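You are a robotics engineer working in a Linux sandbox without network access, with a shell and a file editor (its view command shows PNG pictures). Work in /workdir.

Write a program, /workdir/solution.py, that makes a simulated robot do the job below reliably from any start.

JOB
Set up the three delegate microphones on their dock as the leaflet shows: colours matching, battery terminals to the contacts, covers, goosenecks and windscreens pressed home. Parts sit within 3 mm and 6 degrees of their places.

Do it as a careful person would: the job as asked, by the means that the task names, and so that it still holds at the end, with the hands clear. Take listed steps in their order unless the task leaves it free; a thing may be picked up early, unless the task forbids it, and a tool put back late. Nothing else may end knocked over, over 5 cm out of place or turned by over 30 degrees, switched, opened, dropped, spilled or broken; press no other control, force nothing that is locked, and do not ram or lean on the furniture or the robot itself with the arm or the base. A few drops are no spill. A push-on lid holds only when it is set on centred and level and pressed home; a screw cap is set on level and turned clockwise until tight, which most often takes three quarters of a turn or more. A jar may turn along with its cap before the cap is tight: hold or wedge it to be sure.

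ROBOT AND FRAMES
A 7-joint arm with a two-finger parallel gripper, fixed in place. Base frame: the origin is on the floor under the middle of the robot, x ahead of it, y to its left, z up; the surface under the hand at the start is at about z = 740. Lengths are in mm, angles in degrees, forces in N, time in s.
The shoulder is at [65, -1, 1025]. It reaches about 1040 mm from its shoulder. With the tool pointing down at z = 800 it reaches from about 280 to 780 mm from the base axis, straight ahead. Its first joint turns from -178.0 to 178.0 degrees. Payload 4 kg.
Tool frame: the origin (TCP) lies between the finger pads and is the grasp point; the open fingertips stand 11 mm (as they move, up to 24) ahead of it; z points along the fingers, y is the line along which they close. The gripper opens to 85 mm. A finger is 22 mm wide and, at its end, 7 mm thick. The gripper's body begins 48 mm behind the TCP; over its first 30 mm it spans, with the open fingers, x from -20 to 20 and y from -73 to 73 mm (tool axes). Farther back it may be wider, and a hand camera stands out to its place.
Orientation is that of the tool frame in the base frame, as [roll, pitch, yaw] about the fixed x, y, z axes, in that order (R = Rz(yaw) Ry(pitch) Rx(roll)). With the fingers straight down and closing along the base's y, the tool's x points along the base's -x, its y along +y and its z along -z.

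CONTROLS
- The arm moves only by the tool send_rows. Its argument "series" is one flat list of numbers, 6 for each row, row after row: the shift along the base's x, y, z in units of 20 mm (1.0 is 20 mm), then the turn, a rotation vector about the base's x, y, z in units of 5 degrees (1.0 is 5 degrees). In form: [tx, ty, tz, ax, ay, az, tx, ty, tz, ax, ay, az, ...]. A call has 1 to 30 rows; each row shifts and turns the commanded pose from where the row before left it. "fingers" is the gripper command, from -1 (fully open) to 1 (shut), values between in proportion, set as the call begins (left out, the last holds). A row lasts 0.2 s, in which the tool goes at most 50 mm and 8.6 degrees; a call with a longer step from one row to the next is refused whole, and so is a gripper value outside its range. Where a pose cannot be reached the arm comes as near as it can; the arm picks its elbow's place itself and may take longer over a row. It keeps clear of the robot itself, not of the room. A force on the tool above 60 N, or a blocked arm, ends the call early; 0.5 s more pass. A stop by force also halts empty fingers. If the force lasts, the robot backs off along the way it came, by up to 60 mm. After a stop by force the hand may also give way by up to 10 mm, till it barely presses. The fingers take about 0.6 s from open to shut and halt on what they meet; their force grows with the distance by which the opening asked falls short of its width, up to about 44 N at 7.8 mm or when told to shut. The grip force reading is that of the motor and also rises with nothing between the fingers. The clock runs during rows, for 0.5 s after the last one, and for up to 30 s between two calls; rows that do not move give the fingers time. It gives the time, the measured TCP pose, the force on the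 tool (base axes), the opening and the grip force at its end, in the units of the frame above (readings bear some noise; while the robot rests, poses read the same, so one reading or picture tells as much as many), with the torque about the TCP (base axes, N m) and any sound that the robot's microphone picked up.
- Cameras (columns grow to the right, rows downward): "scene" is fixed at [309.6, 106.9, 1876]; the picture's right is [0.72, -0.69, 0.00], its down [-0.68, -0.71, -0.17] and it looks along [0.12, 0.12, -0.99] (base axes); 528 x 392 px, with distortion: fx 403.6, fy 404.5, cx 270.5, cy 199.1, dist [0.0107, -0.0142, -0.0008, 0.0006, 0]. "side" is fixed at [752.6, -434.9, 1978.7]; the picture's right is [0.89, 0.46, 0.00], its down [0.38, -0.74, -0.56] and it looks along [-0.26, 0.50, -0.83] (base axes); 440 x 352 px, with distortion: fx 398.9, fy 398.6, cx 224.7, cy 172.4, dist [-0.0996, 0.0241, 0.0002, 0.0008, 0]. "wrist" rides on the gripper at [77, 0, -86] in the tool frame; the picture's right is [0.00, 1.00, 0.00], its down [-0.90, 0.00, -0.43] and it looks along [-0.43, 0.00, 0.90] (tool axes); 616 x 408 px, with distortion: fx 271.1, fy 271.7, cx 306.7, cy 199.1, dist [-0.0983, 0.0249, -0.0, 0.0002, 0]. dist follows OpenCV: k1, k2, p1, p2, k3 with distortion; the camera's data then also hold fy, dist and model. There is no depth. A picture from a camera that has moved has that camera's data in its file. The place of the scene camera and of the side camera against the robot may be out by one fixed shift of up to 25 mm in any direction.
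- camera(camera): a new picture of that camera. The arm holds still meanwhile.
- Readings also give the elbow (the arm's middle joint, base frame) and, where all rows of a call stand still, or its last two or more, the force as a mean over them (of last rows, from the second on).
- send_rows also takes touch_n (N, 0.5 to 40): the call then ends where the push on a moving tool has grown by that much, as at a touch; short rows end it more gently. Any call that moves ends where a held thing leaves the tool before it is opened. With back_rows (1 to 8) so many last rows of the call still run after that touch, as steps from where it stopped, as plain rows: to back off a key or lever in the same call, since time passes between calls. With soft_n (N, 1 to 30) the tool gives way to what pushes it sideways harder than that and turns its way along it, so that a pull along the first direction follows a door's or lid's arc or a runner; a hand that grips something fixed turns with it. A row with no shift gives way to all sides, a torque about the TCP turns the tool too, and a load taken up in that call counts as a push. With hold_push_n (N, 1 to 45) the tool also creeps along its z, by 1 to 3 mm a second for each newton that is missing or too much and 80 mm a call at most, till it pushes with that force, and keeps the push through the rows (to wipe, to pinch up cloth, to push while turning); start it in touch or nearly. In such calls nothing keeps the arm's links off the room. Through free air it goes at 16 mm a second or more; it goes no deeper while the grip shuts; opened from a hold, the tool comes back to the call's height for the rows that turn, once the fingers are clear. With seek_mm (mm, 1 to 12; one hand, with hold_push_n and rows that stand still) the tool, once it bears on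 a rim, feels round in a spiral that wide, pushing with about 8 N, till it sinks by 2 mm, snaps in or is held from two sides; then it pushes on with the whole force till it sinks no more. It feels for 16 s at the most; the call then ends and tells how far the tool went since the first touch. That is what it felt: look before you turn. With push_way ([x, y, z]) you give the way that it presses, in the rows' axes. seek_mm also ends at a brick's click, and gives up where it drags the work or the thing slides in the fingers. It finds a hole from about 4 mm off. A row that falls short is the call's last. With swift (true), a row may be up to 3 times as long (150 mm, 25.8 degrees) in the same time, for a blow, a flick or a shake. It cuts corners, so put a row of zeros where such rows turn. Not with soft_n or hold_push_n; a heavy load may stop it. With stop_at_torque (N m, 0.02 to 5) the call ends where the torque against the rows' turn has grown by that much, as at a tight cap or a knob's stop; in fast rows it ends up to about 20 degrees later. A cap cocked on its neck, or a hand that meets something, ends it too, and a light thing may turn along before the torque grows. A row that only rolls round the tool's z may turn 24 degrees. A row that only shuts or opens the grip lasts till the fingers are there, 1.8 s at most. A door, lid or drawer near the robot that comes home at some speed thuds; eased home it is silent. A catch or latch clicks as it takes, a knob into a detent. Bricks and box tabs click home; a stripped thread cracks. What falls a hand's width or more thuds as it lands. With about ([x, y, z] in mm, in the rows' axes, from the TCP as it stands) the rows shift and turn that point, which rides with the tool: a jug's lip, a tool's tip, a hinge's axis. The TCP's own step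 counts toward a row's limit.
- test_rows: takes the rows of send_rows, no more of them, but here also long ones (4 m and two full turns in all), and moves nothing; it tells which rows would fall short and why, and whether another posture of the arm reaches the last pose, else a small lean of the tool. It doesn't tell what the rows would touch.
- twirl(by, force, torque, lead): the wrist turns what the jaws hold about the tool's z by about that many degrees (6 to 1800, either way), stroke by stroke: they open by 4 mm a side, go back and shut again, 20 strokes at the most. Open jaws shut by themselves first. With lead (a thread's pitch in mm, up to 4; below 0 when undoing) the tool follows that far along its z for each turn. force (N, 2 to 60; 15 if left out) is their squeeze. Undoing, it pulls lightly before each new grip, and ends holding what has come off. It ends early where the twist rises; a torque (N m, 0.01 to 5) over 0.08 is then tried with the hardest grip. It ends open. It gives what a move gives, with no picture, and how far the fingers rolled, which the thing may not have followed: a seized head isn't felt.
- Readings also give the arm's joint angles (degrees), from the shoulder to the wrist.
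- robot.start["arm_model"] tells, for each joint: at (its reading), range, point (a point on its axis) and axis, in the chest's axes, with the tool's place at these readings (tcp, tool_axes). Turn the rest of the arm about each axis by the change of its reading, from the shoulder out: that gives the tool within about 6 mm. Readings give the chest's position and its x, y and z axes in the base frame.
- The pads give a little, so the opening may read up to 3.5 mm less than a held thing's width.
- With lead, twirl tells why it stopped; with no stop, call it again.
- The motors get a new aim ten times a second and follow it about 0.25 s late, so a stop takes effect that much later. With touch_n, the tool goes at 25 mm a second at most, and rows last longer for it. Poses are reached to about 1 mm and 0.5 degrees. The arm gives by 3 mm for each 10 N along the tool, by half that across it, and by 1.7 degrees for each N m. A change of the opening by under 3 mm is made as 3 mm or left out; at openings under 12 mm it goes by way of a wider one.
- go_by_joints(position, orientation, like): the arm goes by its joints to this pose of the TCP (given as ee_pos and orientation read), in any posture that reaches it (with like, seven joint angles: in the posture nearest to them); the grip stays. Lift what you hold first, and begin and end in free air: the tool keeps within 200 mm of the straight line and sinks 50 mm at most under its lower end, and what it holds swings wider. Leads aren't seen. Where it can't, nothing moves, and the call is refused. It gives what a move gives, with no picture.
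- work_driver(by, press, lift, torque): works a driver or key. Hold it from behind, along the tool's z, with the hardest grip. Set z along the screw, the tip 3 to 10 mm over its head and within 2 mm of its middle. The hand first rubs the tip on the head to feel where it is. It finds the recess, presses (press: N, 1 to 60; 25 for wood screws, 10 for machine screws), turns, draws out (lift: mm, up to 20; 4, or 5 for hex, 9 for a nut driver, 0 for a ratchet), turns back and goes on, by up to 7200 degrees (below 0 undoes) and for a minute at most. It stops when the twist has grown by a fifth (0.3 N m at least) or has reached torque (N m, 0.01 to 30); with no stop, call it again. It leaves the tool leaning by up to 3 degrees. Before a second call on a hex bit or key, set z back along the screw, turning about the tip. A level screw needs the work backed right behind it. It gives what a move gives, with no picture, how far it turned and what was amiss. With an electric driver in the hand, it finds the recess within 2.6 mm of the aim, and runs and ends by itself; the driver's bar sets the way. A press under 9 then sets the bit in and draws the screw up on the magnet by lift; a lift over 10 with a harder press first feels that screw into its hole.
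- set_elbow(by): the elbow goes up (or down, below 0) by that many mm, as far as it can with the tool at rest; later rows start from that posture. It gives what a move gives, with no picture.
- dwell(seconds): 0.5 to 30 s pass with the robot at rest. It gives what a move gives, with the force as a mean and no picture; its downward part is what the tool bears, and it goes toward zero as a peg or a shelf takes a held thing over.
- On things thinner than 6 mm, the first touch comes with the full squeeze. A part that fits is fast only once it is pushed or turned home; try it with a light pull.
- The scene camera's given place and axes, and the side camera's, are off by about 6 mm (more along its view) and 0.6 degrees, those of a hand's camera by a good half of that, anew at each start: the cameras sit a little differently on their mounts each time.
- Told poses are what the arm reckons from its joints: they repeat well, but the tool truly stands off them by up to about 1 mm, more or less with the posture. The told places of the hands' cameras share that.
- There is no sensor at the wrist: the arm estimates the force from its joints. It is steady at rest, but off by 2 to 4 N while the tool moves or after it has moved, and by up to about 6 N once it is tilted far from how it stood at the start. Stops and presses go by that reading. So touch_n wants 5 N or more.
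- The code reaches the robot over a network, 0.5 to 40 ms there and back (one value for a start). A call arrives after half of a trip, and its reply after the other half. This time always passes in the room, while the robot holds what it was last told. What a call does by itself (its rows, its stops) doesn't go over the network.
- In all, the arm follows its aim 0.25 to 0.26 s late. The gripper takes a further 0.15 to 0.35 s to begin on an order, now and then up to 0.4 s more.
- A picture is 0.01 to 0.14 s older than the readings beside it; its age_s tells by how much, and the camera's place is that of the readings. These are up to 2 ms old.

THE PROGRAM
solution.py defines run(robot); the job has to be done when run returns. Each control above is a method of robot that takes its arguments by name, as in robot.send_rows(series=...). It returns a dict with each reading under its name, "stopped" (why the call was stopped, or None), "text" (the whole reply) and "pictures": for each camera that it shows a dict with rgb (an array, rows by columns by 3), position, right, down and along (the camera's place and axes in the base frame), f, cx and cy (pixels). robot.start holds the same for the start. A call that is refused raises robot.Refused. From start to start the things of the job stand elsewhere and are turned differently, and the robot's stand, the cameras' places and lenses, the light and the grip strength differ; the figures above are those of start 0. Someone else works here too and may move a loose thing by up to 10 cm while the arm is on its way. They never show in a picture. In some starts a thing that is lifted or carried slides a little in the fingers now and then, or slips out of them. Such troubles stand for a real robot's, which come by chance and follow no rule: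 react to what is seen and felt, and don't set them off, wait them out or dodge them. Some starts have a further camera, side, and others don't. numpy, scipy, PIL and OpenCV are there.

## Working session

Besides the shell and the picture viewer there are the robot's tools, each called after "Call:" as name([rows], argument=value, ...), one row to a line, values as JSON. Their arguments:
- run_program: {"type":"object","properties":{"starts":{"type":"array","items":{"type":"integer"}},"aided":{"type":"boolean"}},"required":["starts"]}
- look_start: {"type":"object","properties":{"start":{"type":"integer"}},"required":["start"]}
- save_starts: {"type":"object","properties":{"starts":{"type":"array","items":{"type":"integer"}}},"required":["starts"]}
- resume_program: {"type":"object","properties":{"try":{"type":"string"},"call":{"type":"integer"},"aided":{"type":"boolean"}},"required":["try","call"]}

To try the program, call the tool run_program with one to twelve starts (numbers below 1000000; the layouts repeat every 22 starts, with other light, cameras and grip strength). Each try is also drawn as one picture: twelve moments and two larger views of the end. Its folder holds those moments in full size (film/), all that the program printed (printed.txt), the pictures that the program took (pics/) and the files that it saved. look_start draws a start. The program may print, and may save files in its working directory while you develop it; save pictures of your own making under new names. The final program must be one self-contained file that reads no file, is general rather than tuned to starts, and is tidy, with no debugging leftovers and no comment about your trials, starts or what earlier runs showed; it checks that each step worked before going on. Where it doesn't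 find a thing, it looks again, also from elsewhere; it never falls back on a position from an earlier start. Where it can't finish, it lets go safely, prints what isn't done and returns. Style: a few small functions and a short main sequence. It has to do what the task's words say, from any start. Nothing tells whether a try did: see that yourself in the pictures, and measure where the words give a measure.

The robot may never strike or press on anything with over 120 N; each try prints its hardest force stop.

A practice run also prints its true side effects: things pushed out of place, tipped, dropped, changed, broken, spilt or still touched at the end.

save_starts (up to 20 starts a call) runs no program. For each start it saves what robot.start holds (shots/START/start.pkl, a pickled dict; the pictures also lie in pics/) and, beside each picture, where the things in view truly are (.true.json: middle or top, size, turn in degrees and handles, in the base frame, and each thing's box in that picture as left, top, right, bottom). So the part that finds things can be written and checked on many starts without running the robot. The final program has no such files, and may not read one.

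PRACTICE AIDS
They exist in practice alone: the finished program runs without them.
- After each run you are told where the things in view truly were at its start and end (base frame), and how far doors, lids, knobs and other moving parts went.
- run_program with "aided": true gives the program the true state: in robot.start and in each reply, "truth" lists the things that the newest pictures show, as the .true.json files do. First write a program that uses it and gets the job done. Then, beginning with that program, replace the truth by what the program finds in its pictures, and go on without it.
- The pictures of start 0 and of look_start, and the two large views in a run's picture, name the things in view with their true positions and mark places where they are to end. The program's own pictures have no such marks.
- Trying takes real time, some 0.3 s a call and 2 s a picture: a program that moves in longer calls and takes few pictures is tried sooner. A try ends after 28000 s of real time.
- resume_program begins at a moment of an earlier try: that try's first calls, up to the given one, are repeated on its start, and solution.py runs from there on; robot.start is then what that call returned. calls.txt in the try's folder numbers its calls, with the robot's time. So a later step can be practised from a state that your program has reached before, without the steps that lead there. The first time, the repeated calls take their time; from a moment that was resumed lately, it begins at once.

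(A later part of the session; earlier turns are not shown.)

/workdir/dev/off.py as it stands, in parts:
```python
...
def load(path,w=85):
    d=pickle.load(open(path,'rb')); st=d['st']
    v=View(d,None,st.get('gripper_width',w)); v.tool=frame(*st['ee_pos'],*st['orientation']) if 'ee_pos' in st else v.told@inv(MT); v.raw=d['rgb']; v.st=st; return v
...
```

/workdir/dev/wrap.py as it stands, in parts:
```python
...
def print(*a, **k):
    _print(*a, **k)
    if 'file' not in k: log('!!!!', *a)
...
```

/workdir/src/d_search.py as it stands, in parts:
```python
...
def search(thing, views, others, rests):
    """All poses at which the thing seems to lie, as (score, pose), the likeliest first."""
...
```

```bash
cd /workdir && cat src/g_arm.py src/h_survey.py src/i_job.py
```

```text
# ---------------------------------------------------------------- the arm

class Arm:
    """Moves along poses, grips, listens and looks. `held` is the part in the fingers, at the pose `in_hand`."""

    def __init__(self, robot):
        self.robot, self.state = robot, robot.start
        self.held, self.in_hand, self.snapped = None, None, False

    @property
    def pose(self):
        return frame(*self.state['ee_pos'], *self.state['orientation'])

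    @property
    def opening(self):
        return self.state['gripper_width']

    def hold(self, part, in_hand):
        self.held, self.in_hand, part.pose = part, in_hand, self.pose @ in_hand

    def send(self, steps, **options):
        """Run rows of shifts and turns; False if they were stopped."""
        series = np.array(steps) / [20, 20, 20, 5, 5, 5]
        self.state = self.robot.send_rows(series=series.ravel().tolist(), **options)
        self.snapped |= 'snap' in str(self.state.get('heard'))
        if self.held:
            self.hold(self.held, self.in_hand)
            if 'left the tool' in str(self.state['stopped']):
                self.held = None
                raise Trouble('it slipped out of the fingers')
        return not self.state['stopped']

    def follow(self, poses, stride=36, **options):
        """Move through the poses, in rows of a given length; False if something stopped the move."""
        steps = []
        for start, end in zip([self.pose] + poses, poses):
            step = step_between(start, end)
            count = int(max(norm(step[:3]) / stride, norm(step[3:]) / 7.5)) + 1
            steps += [step / count] * count
        return all(self.send(steps[first:first + 30], **options) for first in range(0, len(steps), 30))

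    def rise(self, height):
        self.follow([within_reach(raised(self.pose, height))], stride=15)

    def travel(self, goal, things):
        """Go to a pose by a way that keeps the hand and its load clear of the things."""
        balls = hand_balls(self.opening)
        if self.held:
            balls = np.r_[balls, part_balls(self.held, self.in_hand)]
        for _ in range(3):
            way = route(self.pose, goal, -self.state['joint angles'][6], balls, besides(things, self.held))
            if not self.follow(way):
                raise Trouble('the hand met something on its way')
            if abs(self.state['joint angles'][2]) > 35:
                self.state = self.robot.set_elbow(by=200)
            if norm(step_between(self.pose, goal)) < 3:
                return
        raise Trouble('a place is out of reach')

    def bring(self, pose):
        """Lower the held part to a pose, and again till it is there, for the joints stick a little."""
        tool = pose @ inv(self.in_hand)
        for _ in range(5):
            miss = step_between(self.held.pose, pose)
            if norm(miss[:2]) < 0.35 and abs(miss[2]) < 1.5 and norm(miss[3:]) < 0.7:
                return
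            if norm(miss[3:]) < 0.7:
                tool = frame(*miss[:3]) @ self.pose
            self.follow([raised(tool, 6), raised(tool, 6), tool], stride=8)

    def feel_down(self, depth, force=8):
        """Go down gently; True if that ended in a touch."""
        return not self.follow([raised(self.pose, -depth)], stride=1.5, touch_n=force)

    def press(self):
        """Push down harder and harder till a snap is heard, then ease off."""
        aim = self.pose[2, 3]
        for _ in range(14):
            if self.snapped or self.state['force'][2] > 49:
                break
            aim -= 1.8
            if not self.send([[0, 0, -0.9, 0, 0, 0]] * 2):
                aim = self.pose[2, 3]
                break
        self.send([[0, 0, max(0, self.pose[2, 3] - aim - 1) / 2, 0, 0, 0]] * 2)
        return self.snapped

    def grip(self, opening):
        self.send([np.zeros(6)], fingers=float(np.clip(1 - 2 * opening / 85, -1, 1)))

    def release(self, opening):
        self.held = None
        self.grip(opening)

    def look(self):
        return View(self.robot.camera(camera='wrist')['pictures']['wrist'], self.pose, self.opening)


# ---------------------------------------------------------------- looking about

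EYE, SIGHT = np.array([77, 0, -86]), np.array([-0.43, 0, 0.9])
FAIR_SCORE = {'leaflet': 0.15, 'windscreen': 0.5}


def sweep(arm, things, azimuths, side):
    """Pictures of the table from high up, with the camera to one side of the hand."""
    if heading(arm.pose[:3, 3] - SHOULDER) > np.mean(azimuths):
        azimuths = azimuths[::-1]
    views = []
    for azimuth in azimuths:
        place = frame(*SHOULDER[:2], yaw=azimuth) @ frame(460, 0, 1130, roll=180, yaw=90 * side)
        arm.travel(place @ frame(pitch=15), things)
        views.append(arm.look())
    return views


def look_at(arm, point, stances, things, distance=330):
    """Pictures of a point, one for each (twist, tilt) of the hand."""
    views = []
    for twist, tilt in sorted(stances, reverse=bool(arm.state['joint angles'][6] > 0)):
        facing = frame(*point, roll=180, yaw=heading(point - SHOULDER) + twist) @ frame(pitch=tilt)
        for away in range(distance, 600, 30):
            tool = within_reach(facing @ frame(*-(EYE + away * SIGHT)))
            if clearance([tool], hand_balls(85), besides(things, arm.held)) > 30:
                break
        arm.travel(tool, things)
        views.append(arm.look())
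    return views


def spot(thing, views, things):
    """Find a thing that lies on the table in its usual way; True if it shows clearly."""
    rest = FITTINGS[thing.kind].rests[0] if thing.host else ()
    for score, pose in search(thing, views, besides(things, thing), [resting(thing, *rest)])[:1]:
        if score > FAIR_SCORE.get(thing.kind, 0.25):
            thing.pose = pose
    return thing.pose is not None


def survey(arm, things):
    """Find everything, with more pictures if need be, and calibrate the camera on the dock."""
    dock, rack = things[0], things[2]
    racked = [thing for thing in things if thing.kind in RACK_SEATS]
    arm.grip(85)
    arm.rise(max(0, 1130 - arm.pose[2, 3]))
    side, views = np.sign(arm.state['joint angles'][6] or 1), []
    for azimuths in (np.linspace(-55, 85, 6), np.linspace(-90, 120, 8), np.linspace(-75, 105, 7)):
        views += sweep(arm, things, azimuths, side)
        side = -side
        if dock.pose is None and spot(dock, views, things):
            close = look_at(arm, dock.centre + [0, 0, 60], [(110, 0), (0, 20), (-110, 0)], things, 280)
            views += close
            if calibrate(dock, close) < 0.6:
                View.mount, dock.pose = np.eye(4), None
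        if dock.pose is not None:
            for thing in things:
                if thing.pose is None and thing not in racked and spot(thing, views, things) and thing is rack:
                    seat_in_rack(rack, racked, views)
        if len(besides(things)) == len(things):
            for thing in things:
                thing.found_at = thing.centre
            return
    raise Trouble('not found: ' + ', '.join(str(thing) for thing in things if thing.pose is None))


def agreement(thing, views, pose, others):
    """A pose fitted near a guess, and how well it shows: (score, pose)."""
    pose, support = fit(thing, views, pose, FLAT, others)
    return support * (0.5 + likeness(thing, views, pose, others)), pose


def recognise(part, view, things):
    """Refine the pose of a part from a close picture; False if it isn't there any more."""
    guesses = [part.pose]
    if part.kind == 'windscreen' and abs(part.pose[2, 2]) < 0.5:
        guesses.append(frame(*part.centre, yaw=180) @ frame(*-part.centre) @ part.pose)
    score, pose = max((agreement(part, [view], guess, besides(things, part)) for guess in guesses), key=lambda r: r[0])
    if score > 0.5:
        part.pose = pose
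    return score > 0.5


def relocate(arm, part, things):
    """Look for a part that is not where it was: round about that place, then all over the table."""
    last, part.pose = part.centre, None
    arm.rise(60)
    arm.grip(85)
    views = look_at(arm, np.r_[last[:2], TABLE], [(70, 0), (-70, 0)], things)
    for side in (1, -1):
        if spot(part, views, things):
            return
        views += sweep(arm, things, np.linspace(-70, 100, 7), side)
    if not spot(part, views, things):
        raise Trouble('it is nowhere to be seen')


# ---------------------------------------------------------------- the job

SQUEEZE = {'red': 2.5, 'green': 4.5, 'blue': 7}


def take(arm, part, things):
    """Plan a move, check the part's place from close by and pick it up; gives the move."""
    for _ in range(5):
        move, expected = plan(part, things), part.pose
        arm.grip(move.grasp.opening)
        arm.travel(approach(move.grasp.tool), things)
        if not recognise(part, arm.look(), things):
            relocate(arm, part, things)
        elif norm(step_between(expected, part.pose)) < 8:
            break
    else:
        raise Trouble('it does not show clearly')
    tool, width = part.pose @ inv(expected) @ move.grasp.tool, move.grasp.pinch.width
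    arm.follow([approach(tool)])
    if not arm.follow([tool], stride=5, touch_n=10) and norm(step_between(arm.pose, tool)) > 3:
        raise Trouble('the fingers met something')
    own = move.grasp.tool @ move.grasp.in_hand
    in_hand = squared(inv(arm.pose) @ part.pose @ inv(expected) @ own, move.grasp.pinch)
    arm.grip(width - SQUEEZE[part.colour] if part.kind == 'windscreen' else 0)
    if abs(arm.opening - width) > (10 if part.kind == 'windscreen' else 4):
        raise Trouble('the fingers did not close on it')
    arm.hold(part, in_hand)
    arm.rise(25)
    return move


def sight(arm, part, things):
    """Fit the held part and its host in one picture, so that the camera's errors cancel."""
    view, host = arm.look(), part.host
    axes = arm.pose @ frame(*apply(arm.in_hand, FITTINGS[part.kind].pinches[0].centre))
    pose, support = fit(part, [view], part.pose, (1.5, 0.7, 0.7, 0.4, 1.5, 0.4), besides(things, part, host), axes)
    arm.hold(part, inv(arm.pose) @ pose)
    spread, axes = (2, 2, 0.7, 0.2, 0.2, 1), None
    if host.kind == 'gooseneck':
        spread, axes = (0.7, 0.7, 0.5, 0.7, 0.7, 0.1), host.pose
    host.pose, support = fit(host, [view], host.pose, spread, besides(things, host, host.host), axes, (5, 3, 2, 1.5, 1.5))


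def insert(arm, part, move, things):
    """Carry the part to its seat and lower it in, trying a little to each side if it lands on the rim."""
    fitting, local = FITTINGS[part.kind], inv(part.host.pose) @ move.target
    arm.travel(raised(move.target, fitting.sink + 20) @ inv(arm.in_hand), things)
    sight(arm, part, things)
    for offset in ((0, 0), (0, 0), (1.2, 0), (-1.2, 0), (0, 1.2), (0, -1.2)):
        arm.follow([raised(part.host.pose @ local, fitting.sink + 5) @ inv(arm.in_hand)], stride=8)
        sight(arm, part, things)
        seat = part.host.pose @ local
        arm.bring(raised(seat @ frame(*offset), fitting.sink + 3))
        arm.snapped = False
        if part.kind == 'windscreen':
            try:
                arm.feel_down(11)
                sight(arm, part, things)
                arm.feel_down(8)
                sight(arm, part, things)
            except Trouble as trouble:
                print(part, trouble)
                arm.look()
            return seat
        arm.feel_down(part.pose[2, 3] - seat[2, 3] + 3)
        if part.pose[2, 3] - seat[2, 3] < fitting.entered:
            if not fitting.snaps or part.kind == 'windscreen' or arm.press():
                return seat
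        arm.rise(seat[2, 3] + fitting.sink + 4 - part.pose[2, 3])
    raise Trouble('it does not go in')


def let_go(arm, part, move, pose):
    arm.release(move.grasp.pinch.width + (5 if part.kind == 'battery' else 10))
    part.pose = pose
    arm.follow([raised(arm.pose, 15), approach(arm.pose)], stride=15)


def press_from_above(arm, part, things):
    """Press on the top of a part with the shut fingers; gives how far it then stands over its seat."""
    top = apply(part.pose, [0, 0, 2 * part.shape.half[2]])
    arm.grip(0)
    tools = [frame(*top, roll=180, yaw=heading(top - SHOULDER) + twist) @ frame(z=-finger_reach(0))
             for twist in range(-120, 121, 30)]
    tool = min(tools, key=lambda tool: strain(tool) + norm(step_between(arm.pose, tool)[3:]) / 200
               - clearance([tool], hand_balls(0), besides(things, part, part.host)) / 5)
    arm.travel(raised(tool, 30), things)
    arm.look()
    arm.feel_down(33)
    if FITTINGS[part.kind].snaps:
        arm.press()
    height = arm.pose[2, 3] - tool[2, 3]
    arm.rise(50)
    return height


def install(arm, part, things):
    for _ in range(4):
        try:
            move = take(arm, part, things)
            if move.host:
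                let_go(arm, part, move, insert(arm, part, move, things))
                arm.look()
                if part.kind == 'windscreen':
                    press_from_above(arm, part, things)
                    arm.look()
                part.done = True
                return
            arm.travel(raised(move.target, 20) @ inv(arm.in_hand), things)
            arm.feel_down(20)
            let_go(arm, part, move, move.target)
        except Trouble as trouble:
            print(f'{part}: {trouble}')
            arm.look()
            if arm.held:
                raise
            relocate(arm, part, things)
    raise Trouble('too many tries')


def make_things():
    """The dock, the leaflet and the rack, then the parts in the order of the leaflet's steps."""
    things = {(kind, None): Thing(kind) for kind in ('dock', 'leaflet', 'rack')}
    for (kind, fitting), colour in itertools.product(FITTINGS.items(), COLOURS):
        things[kind, colour] = Thing(kind, colour, things[fitting.host, None if kind == 'unit' else colour])
    return list(things.values())


def run(robot):
    arm, things = Arm(robot), make_things()
    parts = [thing for thing in things if thing.host]
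    try:
        survey(arm, things)
        for part in parts:
            install(arm, part, things)
    except (Trouble, robot.Refused) as trouble:
        print(f'Stopped: {trouble}')
    missing = [str(part) for part in parts if not part.done]
    print('Not done: ' + ', '.join(missing) if missing else 'All three microphones are set up.')
```

```bash
cd /workdir && cat dev/wrap.py dev/lg.py dev/sv.py dev/off.py dev/state.py dev/t7.py dev/t3.py; cat /tmp/x.py; ls runs | tail -30
```

```text
# ======== development logging
import pickle, time, traceback
_log = open('log.txt', 'w'); _n = [0, 0]; _arm = []; _things = []
np.set_printoptions(suppress=True, linewidth=250, precision=2)
def six(T): return np.round(np.r_[T[:3, 3], Rotation.from_matrix(T[:3, :3]).as_euler('xyz', degrees=True)], 1).tolist()
def log(*a): print(*a, file=_log, flush=True)
def _r(v, n=1): return np.round(np.array(v, float), n).tolist()
class Spy:
    def __init__(s, robot): s.robot = robot; s.start = robot.start; s.Refused = robot.Refused
    def __getattr__(s, name):
        def call(**kw):
            st = getattr(s.robot, name)(**kw); _n[0] += 1
            if name == 'camera':
                d = dict(st['pictures'][kw['camera']]); a = _arm[0]; d['st'] = {k: v for k, v in a.state.items() if k not in ('pictures', 'truth')}
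                d['mount'] = View.mount; d['things'] = [(t.kind, t.colour, t.pose, t.done) for t in _things]; d['held'] = a.held and (a.held.kind, a.held.colour); d['truth'] = st.get('truth')
                d['rgb'] = cv2.imencode('.png', d['rgb'])[1]
                _n[1] += 1; pickle.dump(d, open(f'v{_n[1]:03d}.pkl', 'wb')); log(f'  #{_n[0]} LOOK v{_n[1]}')
            else:
                rows = np.reshape(kw.pop('series', []), (-1, 6))
                log(f'  #{_n[0]} {name[:4]} n{len(rows)} d{_r(rows.sum(0)[:3] * 20)} {kw} t{st["t"]} p{st["ee_pos"]}{st["orientation"]} F{st["force"]} w{st["gripper_width"]}/{st["finger_force"]} q{np.round(st["joint angles"]).astype(int).tolist()}', (st['stopped'] or '')[:90], st.get('heard', ''))
            return st
        return call
def _wrap(name, before=None, after=None, owner=None):
    f = getattr(owner, name) if owner else globals()[name]
    def g(*a, **k):
        if before: before(*a, **k)
        r = f(*a, **k)
        if after: after(r, *a, **k)
        return r
    setattr(owner, name, g) if owner else globals().__setitem__(name, g)
_depth = [0]
_wrap('__init__', after=lambda r, a, robot: _arm.append(a), owner=Arm)
_wrap('make_things', after=lambda r: _things.extend(r))
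def _insearch(d): _depth[0] += d
_wrap('search', lambda *a, **k: _insearch(1), lambda r, th, *a, **k: (_insearch(-1), log('  SEARCH', th, [(round(s, 2), six(p)) for s, p in r[:2]])))
_wrap('fit', after=lambda r, th, views, pose, *a, **k: _depth[0] or log('  FIT', th, 'sup %.2f' % r[1], 'moved', _r(step_between(pose, r[0])), 'to', six(r[0])))
_wrap('agreement', after=lambda r, th, *a: log('  AGREE %.2f' % r[0]))
_wrap('calibrate', after=lambda r, d, v: log('CALIB %.2f' % r, six(View.mount), six(d.pose)))
_wrap('plan', after=lambda m, p, t: log('PLAN', p, 'cost %.1f' % m.cost, 'direct' if m.host else 'STAGE', 'axis', m.grasp.pinch.axis, 'open', m.grasp.opening, 'tool', six(m.grasp.tool), '->', six(m.target @ inv(m.grasp.in_hand))))
_wrap('bring', after=lambda r, a, pose: log('  BROUGHT miss', _r(step_between(a.held.pose, pose), 2)), owner=Arm)
def _felt(r, a, *x, **k):
    if a.held and a.held.host: log('  FELT', a.held, r, 'off seat', _r(a.held.pose[:3, 3] - seats(a.held)[0][:3, 3]))
_wrap('feel_down', after=_felt, owner=Arm)
_wrap('press', after=lambda r, a: log('  PRESSED', r), owner=Arm)
_wrap('install', before=lambda a, p, t: log('=====', p, 'call', _n[0], 'cpu %.0f' % time.process_time()))
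_print = print
def print(*a, **k):
    _print(*a, **k)
    if 'file' not in k: log('!!!!', *a)
_run = run
def run(robot):
    try: _run(Spy(robot))
    except Exception: print(traceback.format_exc()[-1500:])
    pickle.dump([(t.kind, t.colour, t.pose, t.done) for t in _things], open('end.pkl', 'wb'))
# lg.py run 'section regex' [max lines]: compact log of one part
import sys,re,glob
f=glob.glob(f'/workdir/runs/{sys.argv[1]}*/log.txt')[0]; on=False; out=[]
for l in open(f):
    if l.startswith('====='): on=bool(re.search(sys.argv[2],l))
    if not on: continue
    l=re.sub(r' t[\d.]+ p',' p',l.rstrip()); l=re.sub(r' q\[[^\]]*\]','',l) if '-q' not in sys.argv else l
    l=l.replace('send ','').replace(' {}','').replace(', ',',').replace('np.float64','').replace("'fingers': ",'f').replace("'touch_n': ",'T').replace('stopped in row','STOP').replace('the held thing left the tool','LEFT').replace('the force on the tool changed by as much as touch_n','touch')
    l=re.sub(r'(\.\d\d)\d+',r'\1',l); l=re.sub(r'; the comm.*?(thud|snap|$)',r' \1',l); l=re.sub(r'(-?\d+)\.0\b',r'\1',l).replace('-0,','0,').replace('-0]','0]')
    if '-s' in sys.argv and re.match(r'\s+#\d+ (n|set_)',l) and not re.search('STOP|thud|snap|{',l): continue
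    out.append(l.strip()[:170])
a,b=[int(x) for x in (next((x for x in sys.argv[3:] if ':' in x),'0:999')).split(':')]
print('\n'.join(out[a:b]))
# sv.py run crop scale cols n[:kind[:colour]] ... : logged views, optionally with overlay
exec(open('dev/off.py').read())
run,crop,sc,cols=sys.argv[1],int(sys.argv[2]),float(sys.argv[3]),int(sys.argv[4]); ims=[]
for a in sys.argv[5:]:
    a=a.split(':'); v=V(run,int(a[0])); items=[]
    for spec in a[1:]:
        k,c=(spec.split('.')+[None])[:2]; items+=[(t,t.pose) for t in v.things if t.kind.startswith(k) and (not c or t.colour[0]==c) and t.pose is not None]
    im=draw(v,items,[t for t,_ in items],sc)
    if crop:
        c=v.project(items[0][0].centre) if items else np.array([307,230]); c=np.clip(c*sc,crop/2,np.array(im.shape[1::-1])-crop/2).astype(int); im=im[c[1]-crop//2:c[1]+crop//2,c[0]-crop//2:c[0]+crop//2].copy()
    cv2.putText(im,a[0],(4,14),0,.5,(255,255,255),3); cv2.putText(im,a[0],(4,14),0,.5,(0,0,0),1); ims.append(im)
sheet(ims,cols)
# offline helpers: load the program's parts and saved pictures
import glob,pickle,sys,time
exec(''.join(open(f).read() for f in sorted(glob.glob('/workdir/src/*.py'))))
MT=np.eye(4); MT[:3,:3]=np.array([[0,1,0],[-.9023,0,-.4311],[-.4311,0,.9023]]).T; MT[:3,3]=[76.9,0,-86.7]
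def load(path,w=85):
    d=pickle.load(open(path,'rb')); st=d['st']
    v=View(d,None,st.get('gripper_width',w)); v.tool=frame(*st['ee_pos'],*st['orientation']) if 'ee_pos' in st else v.told@inv(MT); v.raw=d['rgb']; v.st=st; return v
def L(run,name,w=85): return load(glob.glob(f'/workdir/runs/{run}/x_{name}.pkl')[0],w)
def draw(v,items,others=(),sc=3,crop=None,hand=False,text=''):
    im=cv2.resize(v.raw[...,::-1],None,fx=sc,fy=sc,interpolation=cv2.INTER_CUBIC)
    allp=[]
    for th,pose in items:
        line=outline(th.shape,v,inv(v.camera)@pose,[o for o in others if o is not th])
        for p,pa in zip(line.pixels,line.paints):
            q=np.round((p+.5)*sc-.5).astype(int); cv2.circle(im,(int(q[0]),int(q[1])),1 if sc>2 else 0,(0,255,255) if pa<8 else (255,255,0),-1)
        allp.append(line.pixels)
    if hand:
        g=np.mgrid[0:v.size[1]:1,0:v.size[0]:1][::-1].reshape(2,-1).T
        flat=cv2.undistortPoints(((g-v.middle)/v.focal).reshape(-1,1,2),np.eye(3),v.lens)[:,0]
        P=apply(v.camera,np.c_[flat,np.ones(len(flat))]*400)
        m=v.hidden(P,[]).reshape(v.size[1],v.size[0]).astype('u1')
        cs,_=cv2.findContours(cv2.resize(m,None,fx=sc,fy=sc,interpolation=0),cv2.RETR_LIST,cv2.CHAIN_APPROX_NONE); cv2.drawContours(im,cs,-1,(0,0,255),1)
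    if crop:
        p=np.concatenate(allp); c=((p.min(0)+p.max(0))/2 if len(p) else v.middle)*sc; c=np.clip(c,crop/2,np.array(im.shape[1::-1])-crop/2).astype(int)
        im=im[c[1]-crop//2:c[1]+crop//2,c[0]-crop//2:c[0]+crop//2].copy()
    cv2.putText(im,text,(4,14),0,.5,(255,255,255),3); cv2.putText(im,text,(4,14),0,.5,(0,0,0),1)
    return im
def sheet(ims,cols,out='a'):
    h=max(i.shape[0] for i in ims); w=max(i.shape[1] for i in ims)
    ims=[cv2.copyMakeBorder(i,0,h-i.shape[0],0,w-i.shape[1],0) for i in ims]
    while len(ims)%cols: ims.append(np.zeros_like(ims[0]))
    cv2.imwrite(f'/workdir/v/{out}.png',np.vstack([np.hstack(ims[i:i+cols]) for i in range(0,len(ims),cols)]))
def six(T): return np.round(np.r_[T[:3,3],Rotation.from_matrix(T[:3,:3]).as_euler('xyz',degrees=True)],2)
np.set_printoptions(suppress=True,linewidth=200,precision=2)
def ortho(v,T,w,h,s,text=''):
    "rectified picture of the plane z=0 of frame T, w x h mm, s px/mm, with 5 mm ticks"
    g=np.mgrid[0:int(h*s),0:int(w*s)].astype(float); P=np.stack([(g[1]+.5)/s-w/2,h/2-(g[0]+.5)/s,0*g[0]],-1)
    uv=v.project(apply(T,P)).astype('f4'); im=cv2.remap(np.ascontiguousarray(v.raw[...,::-1]),uv,None,cv2.INTER_CUBIC)
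    for k in range(-40,41):
        c=(0,0,255) if k==0 else (0,255,255); l=12 if k%2==0 else 6; x=int((w/2+5*k)*s); y=int((h/2+5*k)*s)
        cv2.line(im,(x,0),(x,l),c); cv2.line(im,(0,y),(l,y),c); cv2.line(im,(x,im.shape[0]),(x,im.shape[0]-l),c); cv2.line(im,(im.shape[1],y),(im.shape[1]-l,y),c)
    cv2.putText(im,text,(14,26),0,.5,(255,255,255),1); return im
_T={}
def V(run,n):
    "a logged view, with the things as they were believed to be"
    d=pickle.load(open(glob.glob(f'/workdir/runs/{run}*/v{n:03d}.pkl')[0],'rb')); d['rgb']=cv2.imdecode(d['rgb'],1); st=d['st']
    View.mount=d['mount']; v=View(d,frame(*st['ee_pos'],*st['orientation']),st['gripper_width']); v.raw=d['rgb']; v.st=st; v.d=d
    if not _T: _T.update({(t.kind,t.colour):t for t in make_things()})
    for k,c,p,done in d['things']: _T[k,c].pose=p; _T[k,c].done=done
    v.T=_T; v.things=list(_T.values()); return v
# state.py run view : code that restores the belief at a logged view
import sys,glob,pickle,numpy as np
run,n=sys.argv[1],int(sys.argv[2]); f=glob.glob(f'/workdir/runs/{run}*/')[0]
d=pickle.load(open(f+f'v{n:03d}.pkl','rb'))
first=next(x for x in (pickle.load(open(p,'rb')) for p in sorted(glob.glob(f+'v*.pkl'))) if all(t[2] is not None for t in x['things']))
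r=lambda p: None if p is None else np.round(p,5).tolist()
print('\n\ndef restore(robot):\n    arm, things = Arm(robot), make_things()')
print('    View.mount = np.array(%r)'%r(d['mount']))
print('    for t, (pose, done, at) in zip(things, %r):'%[(r(t[2]),t[3],r(u[2][:3,3])) for t,u in zip(d['things'],first['things'])])
print('        t.pose, t.done, t.found_at = pose and np.array(pose), done, np.array(at)')
print('    return arm, things, {(t.kind, t.colour): t for t in things}')
exec(open('dev/off.py').read())
def world(s):
    things=make_things(); T={(t.kind,t.colour):t for t in things}
    for k,c,p in pickle.load(open(f'dev/inv{s}.pkl','rb')): T[k,c].pose=p; T[k,c].found_at=T[k,c].centre
    return T
if __name__=='__main__':
  for s in [int(a) for a in sys.argv[1:]] or range(22):
    T=world(s); things=list(T.values()); line=f'{s}:'; t0=time.time(); at=frame(520,0,1130,roll=180); worst=0
    def go(goal,balls,th):
        global at,worst
        w=route(at,goal,posture(at)[5],balls,th); at=goal; worst=max(worst,max(min(strain(p),99) for p in w))
    for k in FITTINGS:
        line+=' '+k[:2]
        for c in COLOURS:
            part=T[k,c]
            for i in range(3):
                try:
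                    m=plan(part,things); tool=m.target@inv(m.grasp.in_hand); hb=hand_balls(m.grasp.opening)
                    go(approach(m.grasp.tool),hb,things); at=raised(m.grasp.tool,25)
                    go(raised(tool,FITTINGS[k].sink+20),np.r_[hb,part_balls(part,m.grasp.in_hand)],besides(things,part)); at=approach(tool)
                except Trouble as e: line+=f' <{e}>'; part.pose=seats(part)[0]; break
                part.pose=m.target
                if m.cost>5 or not m.host: line+=' %.0f'%m.cost+'[%.0f/%.0f]'%(angle(m.grasp.tool[:3,2],[0,0,-1]),angle(tool[:3,2],[0,0,-1]))+('' if m.host else 'STAGE')
                if m.host: break
    print(line,'strain %.0f t%.0f'%(worst,time.time()-t0),flush=True)
exec(open('dev/off.py').read())
cal=pickle.load(open('dev/cal.pkl','rb')); inv_={}
NAME={'unit':'delegate unit','battery':'block battery','cover':'battery cover','gooseneck':'gooseneck','windscreen':'foam windscreen','plate':'name plate'}
starts=[int(a) for a in sys.argv[1:]] or range(22)
for s in starts:
    t0=time.time(); run=f'00[78]_start{s}'; vs=[L(run,f's{i}') for i in range(6)]+[L(run,f'c{i}') for i in range(3)]
    tr=pickle.load(open(glob.glob(f'runs/{run}/truth.pkl')[0],'rb'))
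    dock=Thing('dock'); View.mount,dock.pose=cal[s]; known=[dock]; line=f'{s}:'
    def err(th):
        c=[t for t in tr if t['name']==NAME.get(th.kind)]
        if not c: return ''
        t=min(c,key=lambda t:norm(th.centre-t['centre'])); d=norm(th.centre[:2]-t['centre'][:2])
        if th.colour=='blue' and th.kind in('cover','gooseneck','windscreen'): return ''
        yaw=heading(th.pose[:3,2]) if th.kind=='windscreen' else heading(th.pose[:3,0]); m={'cover':180,'gooseneck':1}.get(th.kind,360)
        dy=(yaw-t['yaw']+m/2)%m-m/2
        return '' if d<3 and abs(dy)<5 else '!!%.0f/%.0f'%(d,dy)
    def go(th,rests):
        global line
        r=search(th,vs,known,rests)
        if not r: line+=f' {th.kind[:2]} NONE'; return
        th.pose=r[0][1]; known.append(th); oth=[x[0] for x in r if norm(apply(x[1],th.shape.centre)-th.centre)>20]; flip=[x[0] for x in r if norm(apply(x[1],th.shape.centre)-th.centre)<20 and norm(step_between(x[1],th.pose)[3:])>30]
        line+=f' {th.kind[:2]}%02.0f/%02.0f'%(r[0][0]*100,100*max(oth+[0]))+('/%02.0f'%(100*max(flip+[0])) if th.kind in('windscreen','unit') else '')+err(th)
    up=[frame(z=TABLE)]
    go(Thing('leaflet'),up); rack=Thing('rack'); go(rack,up)
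    parts=[Thing(k,c) for k in RACK_SEATS for c in COLOURS]; sc=seat_in_rack(rack,parts,vs); known+=parts
    line+=' rack '+','.join('%02.0f'%(100*x)+err(p) for x,p in zip(sc,parts))
    for k in('unit','cover','battery','windscreen'):
        for c in COLOURS: go(Thing(k,c),[frame(z=TABLE+13,pitch=90)] if k=='windscreen' else up)
    print(line,'t%.0f'%(time.time()-t0),flush=True)
    pickle.dump([(t.kind,t.colour,t.pose) for t in known],open(f'dev/inv{s}.pkl','wb'))
_install = install
def install(arm, part, things):
    if part.host.host and not part.host.done: return
    try: _install(arm, part, things)
    except Trouble as e:
        print('FAILED', part, e); arm.release(min(85, arm.opening + 10)); arm.rise(60)
def relocate(arm, part, things):
    last, part.pose = part.centre, None
    arm.rise(60); arm.grip(85)
    views = look_at(arm, np.r_[last[:2], TABLE], [(70, 0), (-70, 0)], things)
    if not spot(part, views, things): raise Trouble('nowhere')
007_start7
007_start8
007_start9
008_start11
008_start12
008_start13
008_start14
008_start15
008_start16
008_start17
008_start18
008_start19
008_start20
008_start21
009_start2
010_start2
011_start2
012_start2
013_start22
013_start23
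013_start25
013_start26
013_start27
013_start28
013_start29
013_start30
013_start31
013_start32
013_start33
013_start34
```

View /workdir/start0/pics/000_scene.png

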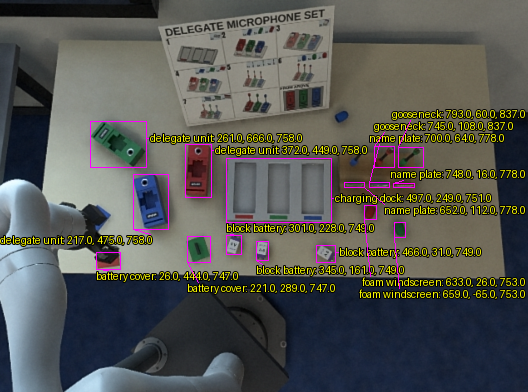

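```bash
cd /workdir && for s in 25 28 29 32; do echo "--- $s"; grep -n -E '!!!!|left the tool|thud' runs/013_start$s/log.txt | cut -c1-60,150-330 | sed 's/  */ /g' | head -30; done
```

```text
--- 25
206: #132 send n30 d[145.4, -168.3, 50.0] {} t268.5 p[312.7, -3] stopped in row 5: the held thing left the tool; the commanded pose is now the measured one 
207:!!!! battery (blue): it slipped out of the fingers
392: #259 send n2 d[0.0, 0.0, 25.0] {} t471.1 p[626.6, -4650] stopped in row 2: the held thing left the tool; the commanded pose is now the measured one 
393:!!!! gooseneck (green): it slipped out of the fingers
402:!!!! FAILED gooseneck (green) nowhere
469: #311 send n8 d[0.0, 0.0, -11.0] {'touch_n': 8} t549.8 72, 87, 12] stopped in row 7: the held thing left the tool; the commanded pose is now the measured one 
470:!!!! windscreen (red) it slipped out of the fingers
509: #338 send n8 d[0.0, 0.0, -11.0] {'touch_n': 8} t596.9 107, -73, 76, -19] stopped in row 6: the held thing left the tool; the commanded pose is now the measured one 
510:!!!! windscreen (blue) it slipped out of the fingers
649:!!!! Not done: gooseneck (green), windscreen (green)
--- 28
125:!!!! unit (red): it does not go in
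127:!!!! FAILED unit (red) it does not go in
327:!!!! gooseneck (green): nowhere
329:!!!! Traceback (most recent call last):
--- 29
130: #80 send n26 d[191.8, 166.5, 43.6] {} t184.0 p[496.8, 0] stopped in row 17: the held thing left the tool; the commanded pose is now the measured on 
131:!!!! battery (red): it slipped out of the fingers
141:!!!! FAILED battery (red) nowhere
185: #118 send n30 d[177.4, 132.4, 43.5] {} t252.2 p[337.6,8, -116] stopped in row 1: the held thing left the tool; the commanded pose is now the measured one 
186:!!!! battery (blue): it slipped out of the fingers
391:!!!! cover (blue): it does not go in
393:!!!! FAILED cover (blue) it does not go in
520: #349 send n1 d[0.0, 0.0, 0.0] {'fingers': 0.4470588235q[-52, 55, 23, 75, -24, 54, -84] stopped in row 1: the held thing left the tool; the commanded pose is now the measured one 
584: #395 send n30 d[201.6, 463.8, 152.9] {} t644.0 p[439.9, 62, -110] stopped in row 21: the held thing left the tool; the commanded pose is now the measured on 
585:!!!! windscreen (green): it slipped out of the fingers
621: #420 send n8 d[0.0, 0.0, -11.0] {'touch_n': 8} t693.6 15, -106, 90, -11] stopped in row 7: the held thing left the tool; the commanded pose is now the measured one 
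622:!!!! windscreen (green) it slipped out of the fingers
661: #452 send n2 d[0.0, 0.0, 25.0] {} t735.3 p[325.0, -164126] stopped in row 2: the held thing left the tool; the commanded pose is now the measured one 
662:!!!! windscreen (blue): it slipped out of the fingers
695: #474 send n8 d[0.0, 0.0, -11.0] {'touch_n': 8} t779.0 , -82, 99, -37] stopped in row 8: the held thing left the tool; the commanded pose is now the measured one 
696:!!!! windscreen (blue) it slipped out of the fingers
764: #527 send n20 d[18.6, 238.1, 28.4] {} t853.2 p[468.8, 61, -33] stopped in row 1: the held thing left the tool; the commanded pose is now the measured one 
765:!!!! plate (green): it slipped out of the fingers
774:!!!! FAILED plate (green) nowhere
807:!!!! Not done: battery (red), cover (blue), plate (green
--- 32
51: #31 send n30 d[-10.6, -225.1, 50.0] {} t107.0 p[594.9, -47] stopped in row 17: the held thing left the tool; the commanded pose is now the measured on 
52:!!!! unit (red): it slipped out of the fingers
61:!!!! FAILED unit (red) nowhere
75: #48 send n30 d[-104.6, -354.9, 50.0] {} t134.8 p[718.8, 128] stopped in row 1: the held thing left the tool; the commanded pose is now the measured one 
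76:!!!! unit (green): it slipped out of the fingers
129:!!!! unit (blue): a place is out of reach
131:!!!! FAILED unit (blue) a place is out of reach
264: #173 send n8 d[0.0, 0.0, -11.0] {'touch_n': 8} t340.3 02, -58, 79, -26] stopped in row 8: the held thing left the tool; the commanded pose is now the measured one 
265:!!!! windscreen (green) it slipped out of the fingers
306:!!!! Not done: unit (red), unit (blue), battery (red), bred), windscreen (blue), plate (red), plate (blue)
```

```bash
cd /workdir && python dev/lg.py 013_start25 'battery .blue' | head -50; echo; python dev/lg.py 013_start25 'gooseneck .green' | head -40
```

```text
===== battery (blue) call 112 cpu 80
PLAN battery (blue) cost 2.4 direct axis 0 open 46.4 tool [309,-19.9,772.6,180,10,58.5] -> [479.2,-180.8,799.6,-179.8,10,-169.9]
#113 n1 d[0,0,0] {f-0.09} p[458.4,-89.1,876.1][179.9,10.5,-169.8] F[-1,1.6,-0.7] w46.4/0
#114 n30 d[-77,53.3,-20.1] p[381.1,-35.4,856.8][179.7,-2.1,-51.4] F[2.4,0.6,-0.7] w46.4/0
#115 n28 d[-70.7,18.8,-18.7] p[310.9,-16.6,838.1][180,9.9,58.7] F[2.4,2.1,0.1] w46.4/0
#116 LOOK v30
FIT battery (blue) sup 0.00 moved [2.2,-0.3,0,0,0,-0.1] to [308.5,-24.7,739.8,0,0,148.3]
AGREE 0.00
#117 n5 d[0,0,60] p[310.2,-16.6,898.1][179.9,9.9,58.7] F[0.3,-1.1,-1] w46.4/0.1
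#118 n1 d[0,0,0] {f-1} p[310.4,-16.7,898][-179.8,9.7,58.8] F[0.4,0.7,-1] w85.2/0.1
#119 n7 d[24.5,52.7,53] p[335.1,36.1,951.4][179.8,0.3,64.7] F[0.9,1.1,-1.2] w85.2/0.1
#120 LOOK v31
#121 n30 d[-5.4,-100.6,-0.3] p[329.8,-64.9,951.3][-179.7,-0.1,-50.5] F[2.6,1.1,1] w85.2/0
#122 n8 d[-5.9,-20.9,-0.1] p[323.4,-85.5,951.4][-179.9,0,-75.5] F[1.7,-0.8,-1] w85.2/0.1
#123 LOOK v32
SEARCH battery (blue) [((0.44),[307.2,178.2,739.9,0,0,132.8]),((0.44),[307.2,178.2,739.9,0,0,132.8])]
PLAN battery (blue) cost 2.1 direct axis 0 open 46.4 tool [311.1,181.7,772.7,180,10,42.8] -> [479.2,-180.8,799.6,-179.8,10,-169.9]
#124 n1 d[0,0,0] {f-0.09} p[323.5,-85.5,951.4][-179.9,0,-75.4] F[1.6,-0.8,-1.1] w46.4/0.1
#125 n23 d[-9.9,269.6,-114] p[313.7,183.6,837][179.8,9.9,42.8] F[1.4,-0.2,-0.7] w46.4/0
#126 set_ n0 d[0,0,0] {'by': 200} p[313.6,183.8,836.9][179.8,9.9,42.8] F[1.6,-0.2,0.8] w46.4/0.1
#127 LOOK v33
FIT battery (blue) sup 0.83 moved [-1.9,0.3,-0.1,0,0,0.3] to [305.4,178.5,739.8,0,0,133.1]
AGREE 0.82
#128 n1 d[-1.9,0.7,0.4] p[312.1,184.7,838][-179.8,9.6,43.4] F[1,0.3,-0.7] w46.4/0.1
#129 n14 d[-2.9,-2.6,-65.4] {T10} p[309.2,182,771.8][180,10.1,42.9] F[1.2,-0.1,-0.6] w46.4/0
#130 n1 d[0,0,0] {f1} p[309.2,182,771.9][180,10.1,42.9] F[1.1,0,-0.4] w26.4/43.9
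#131 n2 d[0,0,25] p[309.1,181.2,797.2][180,10,42.9] F[1.2,-1.8,-0.7] w26.4/43.4
#132 n30 d[145.4,-168.3,50] p[312.7,180.2,846.6][179.6,10.1,40.3] F[1.4,-1.3,-1.2] w0/31.7 STOP 5: LEFT
!!!! battery (blue): it slipped out of the fingers
#133 LOOK v34
#134 n5 d[0,0,60] p[312,180.5,906.7][179.6,10,40.4] F[3,0.4,-1.6] w0/32.5
#135 n1 d[0,0,0] {f-1} p[312.2,180.4,906.7][179.6,10,40.4] F[2,1.4,0.7] w84.8/0
#136 n22 d[51.6,-39.2,44.3] p[364.2,141.3,951.8][179.9,0,-34.5] F[1.2,1.2,-0.3] w84.8/0
#137 LOOK v35
#138 n30 d[-52.2,79.6,-0.6] p[312.5,221.1,951][-179.9,0.3,74.5] F[0.6,2.6,-0.2] w84.8/0.1
#139 n10 d[-18.9,19.7,-0.2] p[294.1,240.4,951.9][179.9,-0.1,105.4] F[1,-0.8,-0.1] w84.8/0
#140 LOOK v36
SEARCH battery (blue) [((0.51),[308.6,180.1,739.9,0,0,133.6]),((0.51),[308.6,180.1,739.9,0,0,133.6])]
PLAN battery (blue) cost 2.1 direct axis 0 open 46.4 tool [312.4,183.7,772.7,180,10,43.6] -> [479.2,-180.8,799.6,-179.8,10,-169.9]
#141 n1 d[0,0,0] {f-0.09} p[293.7,240.3,951.8][179.9,-0.1,105.4] F[3.3,1.5,-1.9] w46.8/0.1
#142 n20 d[21.2,-54.2,-114.4] p[315.1,186.2,835.8][-179.8,10.2,43.6] F[2.7,0.2,-0.9] w46.8/0
#143 LOOK v37
FIT battery (blue) sup 0.92 moved [0,-0.1,-0.1,0,0,0.3] to [308.6,179.9,739.8,0,0,133.8]
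AGREE 0.89
#144 n1 d[-0.2,-0.2,1.5] p[315.2,186.1,838][-179.9,10.2,43.6] F[1.4,-0.7,-1.5] w46.8/0
#145 n14 d[-2.8,-2.5,-65.4] {T10} p[311.9,182.9,772.1][179.9,9.8,44.2] F[2.2,-0.7,-0.1] w46.8/0
#146 n1 d[0,0,0] {f1} p[312.1,183,772.3][179.9,9.8,44.2] F[1.4,-0.7,0.2] w26.4/43.5
#147 n2 d[0,0,25] p[311.6,182.5,797.6][179.9,9.8,44.2] F[2.4,1.1,-2.2] w26.4/43.4
#148 n30 d[144.3,-169.7,50] p[456.2,13.5,846.7][-178.9,3.1,-82.2] F[1.6,1,-1.4] w26.4/43.8
#149 n21 d[24.1,-193.4,-6.9] p[480.1,-180.7,840.2][-180,9.9,-169.9] F[2.9,1,-1.9] w26.4/43.2

===== gooseneck (green) call 252 cpu 86
PLAN gooseneck (green) cost 1.7 direct axis 1 open 29.7 tool [624.9,-465.7,923.5,180,-20,-47.9] -> [509.6,-77.9,943.1,179.9,-20.1,0.2]
#253 n1 d[0,0,0] {f0.30} p[494.1,14.8,1006.3][179.5,-9.7,20.2] F[1.3,1.6,-2] w29.5/0.1
#254 n25 d[126.2,-475.4,-19] p[620.5,-460.5,987.2][-179.9,-20,-48] F[2.3,1.9,-2.1] w29.5/0
#255 LOOK v57
FIT gooseneck (green) sup 0.84 moved [2.4,1,0,0,0,0.4] to [631.3,-469.1,754.3,0,0,-67.5]
AGREE 0.62
#256 n1 d[2.1,0.7,0.1] p[622.9,-460,987.6][180,-20,-47.5] F[2.4,3.1,-1.7] w29.5/0.1
#257 n13 d[4.3,-4.9,-64.1] {T10} p[627.2,-464.8,923.3][180,-20,-47.5] F[1.1,0.6,-2.1] w29.5/0
#258 n1 d[0,0,0] {f1} p[627.2,-464.8,924.6][180,-20,-47.5] F[0.2,1.9,-2] w9.6/43.8
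#259 n2 d[0,0,25] p[626.6,-465.6,949.3][-179.9,-20,-47.5] F[2.5,1.6,-0.8] w0/34.8 STOP 2: LEFT
!!!! gooseneck (green): it slipped out of the fingers
#260 LOOK v58
#261 n5 d[0,0,60] p[626,-465.6,1009.8][180,-20,-47.5] F[0.6,4.1,-0.8] w0/34.9
#262 n1 d[0,0,0] {f-1} p[625.9,-465.9,1008.9][180,-20,-47.5] F[1,3.1,-1.1] w84.8/0
#263 n20 d[-71.5,-12.3,-57.9] p[554.5,-477.6,951.2][-179.9,0.2,-109.4] F[1,2.5,0.3] w84.8/0
#264 LOOK v59
#265 n23 d[67.5,98.4,26.8] p[622.8,-379.4,978.8][-180,-0.1,30.5] F[3.1,-1.6,-1.8] w84.8/0
#266 LOOK v60
SEARCH gooseneck (green) [((0.08),[600.5,-536.9,748.8,-176.3,90,74.5]),((0.03),[639.1,-437.4,748.8,-149.7,90,100.3])]
!!!! FAILED gooseneck (green) nowhere
#267 n1 d[0,0,0] {f-1} p[622.7,-379.5,978.5][-180,-0.1,30.5] F[3.1,-1.7,-1.8] w84.8/0
#268 n5 d[-22.5,15.2,60] p[599.9,-364,1038.2][-180,-0.2,30.5] F[-0.5,2.4,0] w84.8/0.1
```

```bash
cd /workdir && grep -n -E 'SEARCH battery|PLAN battery|=====  *battery|AGREE' runs/013_start25/log.txt | cut -c1-170 | head -30; ls runs/013_start25 | grep -v '^v0\|^v1' ; python - <<'E'
import pickle,glob
for n in (1,9,20,30,33):
    d=pickle.load(open(f'/workdir/runs/013_start25/v{n:03d}.pkl','rb'))
    print(n,[(t['name'][:5],[round(x) for x in t['centre']]) for t in d['truth'] if 'block' in t['name']])
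E
```

```text
29:  SEARCH battery (red) [(np.float64(0.49), [618.5, -23.8, 739.9, -0.0, -0.0, -49.7]), (np.float64(0.49), [618.5, -23.8, 739.9, -0.0, -0.0, -49.7])]
30:  SEARCH battery (green) [(np.float64(0.36), [305.9, -24.3, 739.8, -0.0, 0.0, 149.4]), (np.float64(0.36), [306.2, -24.4, 739.8, -0.0, 0.0, 148.5])]
31:  SEARCH battery (blue) [(np.float64(0.36), [306.2, -24.4, 739.8, -0.0, 0.0, 148.5]), (np.float64(0.33), [303.9, 178.6, 739.8, -0.0, 0.0, 134.2])]
44:  AGREE 0.92
74:  AGREE 0.83
100:  AGREE 0.90
120:===== battery (red) call 73 cpu 79
121:PLAN battery (red) cost 0.4 direct axis 0 open 46.4 tool [617.8, -24.4, 771.2, 180.0, 0.0, 40.3] -> [448.5, 6.5, 798.3, 179.8, -0.0, 10.1]
126:  AGREE 0.83
148:===== battery (green) call 91 cpu 79
149:PLAN battery (green) cost 3.4 direct axis 0 open 46.4 tool [308.6, -19.8, 772.6, 180.0, 10.0, 59.4] -> [461.7, -87.5, 799.7, -179.8, 10.0, -169.8]
154:  AGREE 0.80
179:===== battery (blue) call 112 cpu 80
180:PLAN battery (blue) cost 2.4 direct axis 0 open 46.4 tool [309.0, -19.9, 772.6, 180.0, 10.0, 58.5] -> [479.2, -180.8, 799.6, -179.8, 10.0, -169.9]
186:  AGREE 0.00
194:  SEARCH battery (blue) [(np.float64(0.44), [307.2, 178.2, 739.9, 0.0, 0.0, 132.8]), (np.float64(0.44), [307.2, 178.2, 739.9, 0.0, 0.0, 132.8])]
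195:PLAN battery (blue) cost 2.1 direct axis 0 open 46.4 tool [311.1, 181.7, 772.7, 180.0, 10.0, 42.8] -> [479.2, -180.8, 799.6, -179.8, 10.0, -169.9]
201:  AGREE 0.82
216:  SEARCH battery (blue) [(np.float64(0.51), [308.6, 180.1, 739.9, -0.0, 0.0, 133.6]), (np.float64(0.51), [308.6, 180.1, 739.9, -0.0, 0.0, 133.6])]
217:PLAN battery (blue) cost 2.1 direct axis 0 open 46.4 tool [312.4, 183.7, 772.7, 180.0, 10.0, 43.6] -> [479.2, -180.8, 799.6, -179.8, 10.0, -169.9]
222:  AGREE 0.89
253:  AGREE 0.79
285:  AGREE 0.82
317:  AGREE 0.86
352:  AGREE 0.73
388:  AGREE 0.62
411:  AGREE 0.76
451:  AGREE 0.98
453:  AGREE 0.66
491:  AGREE 1.24
calls.txt
end.pkl
film
film.png
log.txt
pics
printed.txt
solution.py
1 [('block', [306, -26, 749]), ('block', [618, -23, 749]), ('block', [306, 179, 749])]
9 [('block', [306, -26, 749]), ('block', [618, -23, 749]), ('block', [306, 179, 749])]
20 [('block', [306, -26, 749]), ('block', [618, -23, 749]), ('block', [306, 179, 749])]
30 [('block', [468, -87, 776]), ('block', [450, 7, 776]), ('block', [306, 179, 749])]
33 [('block', [468, -87, 776]), ('block', [450, 7, 776]), ('block', [306, 179, 749])]
```

```bash
cd /workdir && grep -c . runs/013_start25/calls.txt; for s in 22 23 25 26 27 28 29 30 31 32 33 34; do echo -n "$s: "; grep -E 'AGREE' runs/013_start$s/log.txt | awk '{if($2<0.62) printf "%s ", $2}'; echo -n " | big moves: "; grep FIT runs/013_start$s/log.txt | python3 -c "
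import sys,re
for l in sys.stdin:
    m=re.search(r'FIT (.*) sup ([\d.]+) moved \[(.*?)\]',l); v=[float(x) for x in m[3].split(',')]
    if max(map(abs,v[:3]))>4.5 or max(map(abs,v[3:]))>4: print(m[1].replace(' ',''),m[2],[round(x) for x in v],end='; ')
print()"; done
```

```text
433
22:  | big moves: windscreen(red) 0.70 [7, 2, 0, 0, 0, 0]; windscreen(green) 0.63 [4, 5, 0, 0, 0, 0]; windscreen(blue) 0.84 [-6, 3, 0, 0, 0, 0]; 
23:  | big moves: windscreen(red) 0.69 [-1, 6, 0, 0, 0, 0]; windscreen(green) 0.65 [-2, -7, 0, 0, 0, 0]; windscreen(blue) 0.74 [5, -4, 0, 0, 0, 0]; 
25: 0.00  | big moves: gooseneck(blue) 0.86 [2, 0, 0, 0, 0, 5]; windscreen(red) 0.62 [7, 3, 0, 0, 0, -1]; windscreen(blue) 0.68 [-1, -7, 0, 0, 0, 1]; 
26: 0.00 0.00  | big moves: windscreen(red) 0.77 [-1, 5, 0, 0, 0, -1]; windscreen(green) 0.70 [3, -7, 0, 0, 0, -1]; windscreen(blue) 0.68 [5, -4, 0, 0, 0, 0]; 
27:  | big moves: gooseneck(green) 0.84 [-1, 0, 0, 0, 0, -5]; windscreen(red) 0.68 [-7, -2, 0, 0, 0, 0]; windscreen(green) 0.71 [5, -4, 0, 0, 0, -2]; windscreen(blue) 1.00 [-4, 0, 0, 0, 0, 7]; windscreen(blue) 0.76 [1, 6, 0, 0, 0, 7]; 
28: 0.46  | big moves: 
29: 0.54  | big moves: windscreen(red) 0.68 [-6, -3, 0, 0, 0, -2]; windscreen(green) 0.66 [-2, 7, 0, 0, 0, 2]; windscreen(green) 0.66 [-7, 1, 0, 0, 0, -1]; windscreen(blue) 0.67 [-6, 1, 0, 0, 0, 0]; windscreen(blue) 0.68 [5, 3, 0, 0, 0, 0]; 
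30: 0.37  | big moves: gooseneck(green) 0.83 [-1, 0, 0, 0, 0, -7]; windscreen(red) 0.75 [-6, -1, 0, 0, 0, 1]; windscreen(blue) 0.68 [-6, 3, 0, 0, 0, 0]; 
31: 0.51 0.44  | big moves: windscreen(red) 0.60 [-2, -6, 0, 0, 0, -1]; windscreen(green) 0.59 [1, 7, 0, 0, 0, 0]; windscreen(blue) 0.64 [-6, 1, 0, 0, 0, 0]; 
32:  | big moves: windscreen(green) 0.70 [-7, -1, 0, 0, 0, 0]; 
33: 0.40  | big moves: gooseneck(green) 0.79 [-1, 0, 0, 0, 0, 5]; gooseneck(blue) 0.84 [-1, -1, 0, 0, 0, -4]; windscreen(red) 0.73 [-7, 2, 0, 0, 0, 0]; windscreen(blue) 0.65 [-6, -2, 0, 0, 0, -1]; 
34: 0.25 0.22  | big moves: gooseneck(green) 0.82 [2, 0, 0, 0, 0, 4]; windscreen(green) 0.75 [0, -8, 0, 0, 0, 3]; 
```

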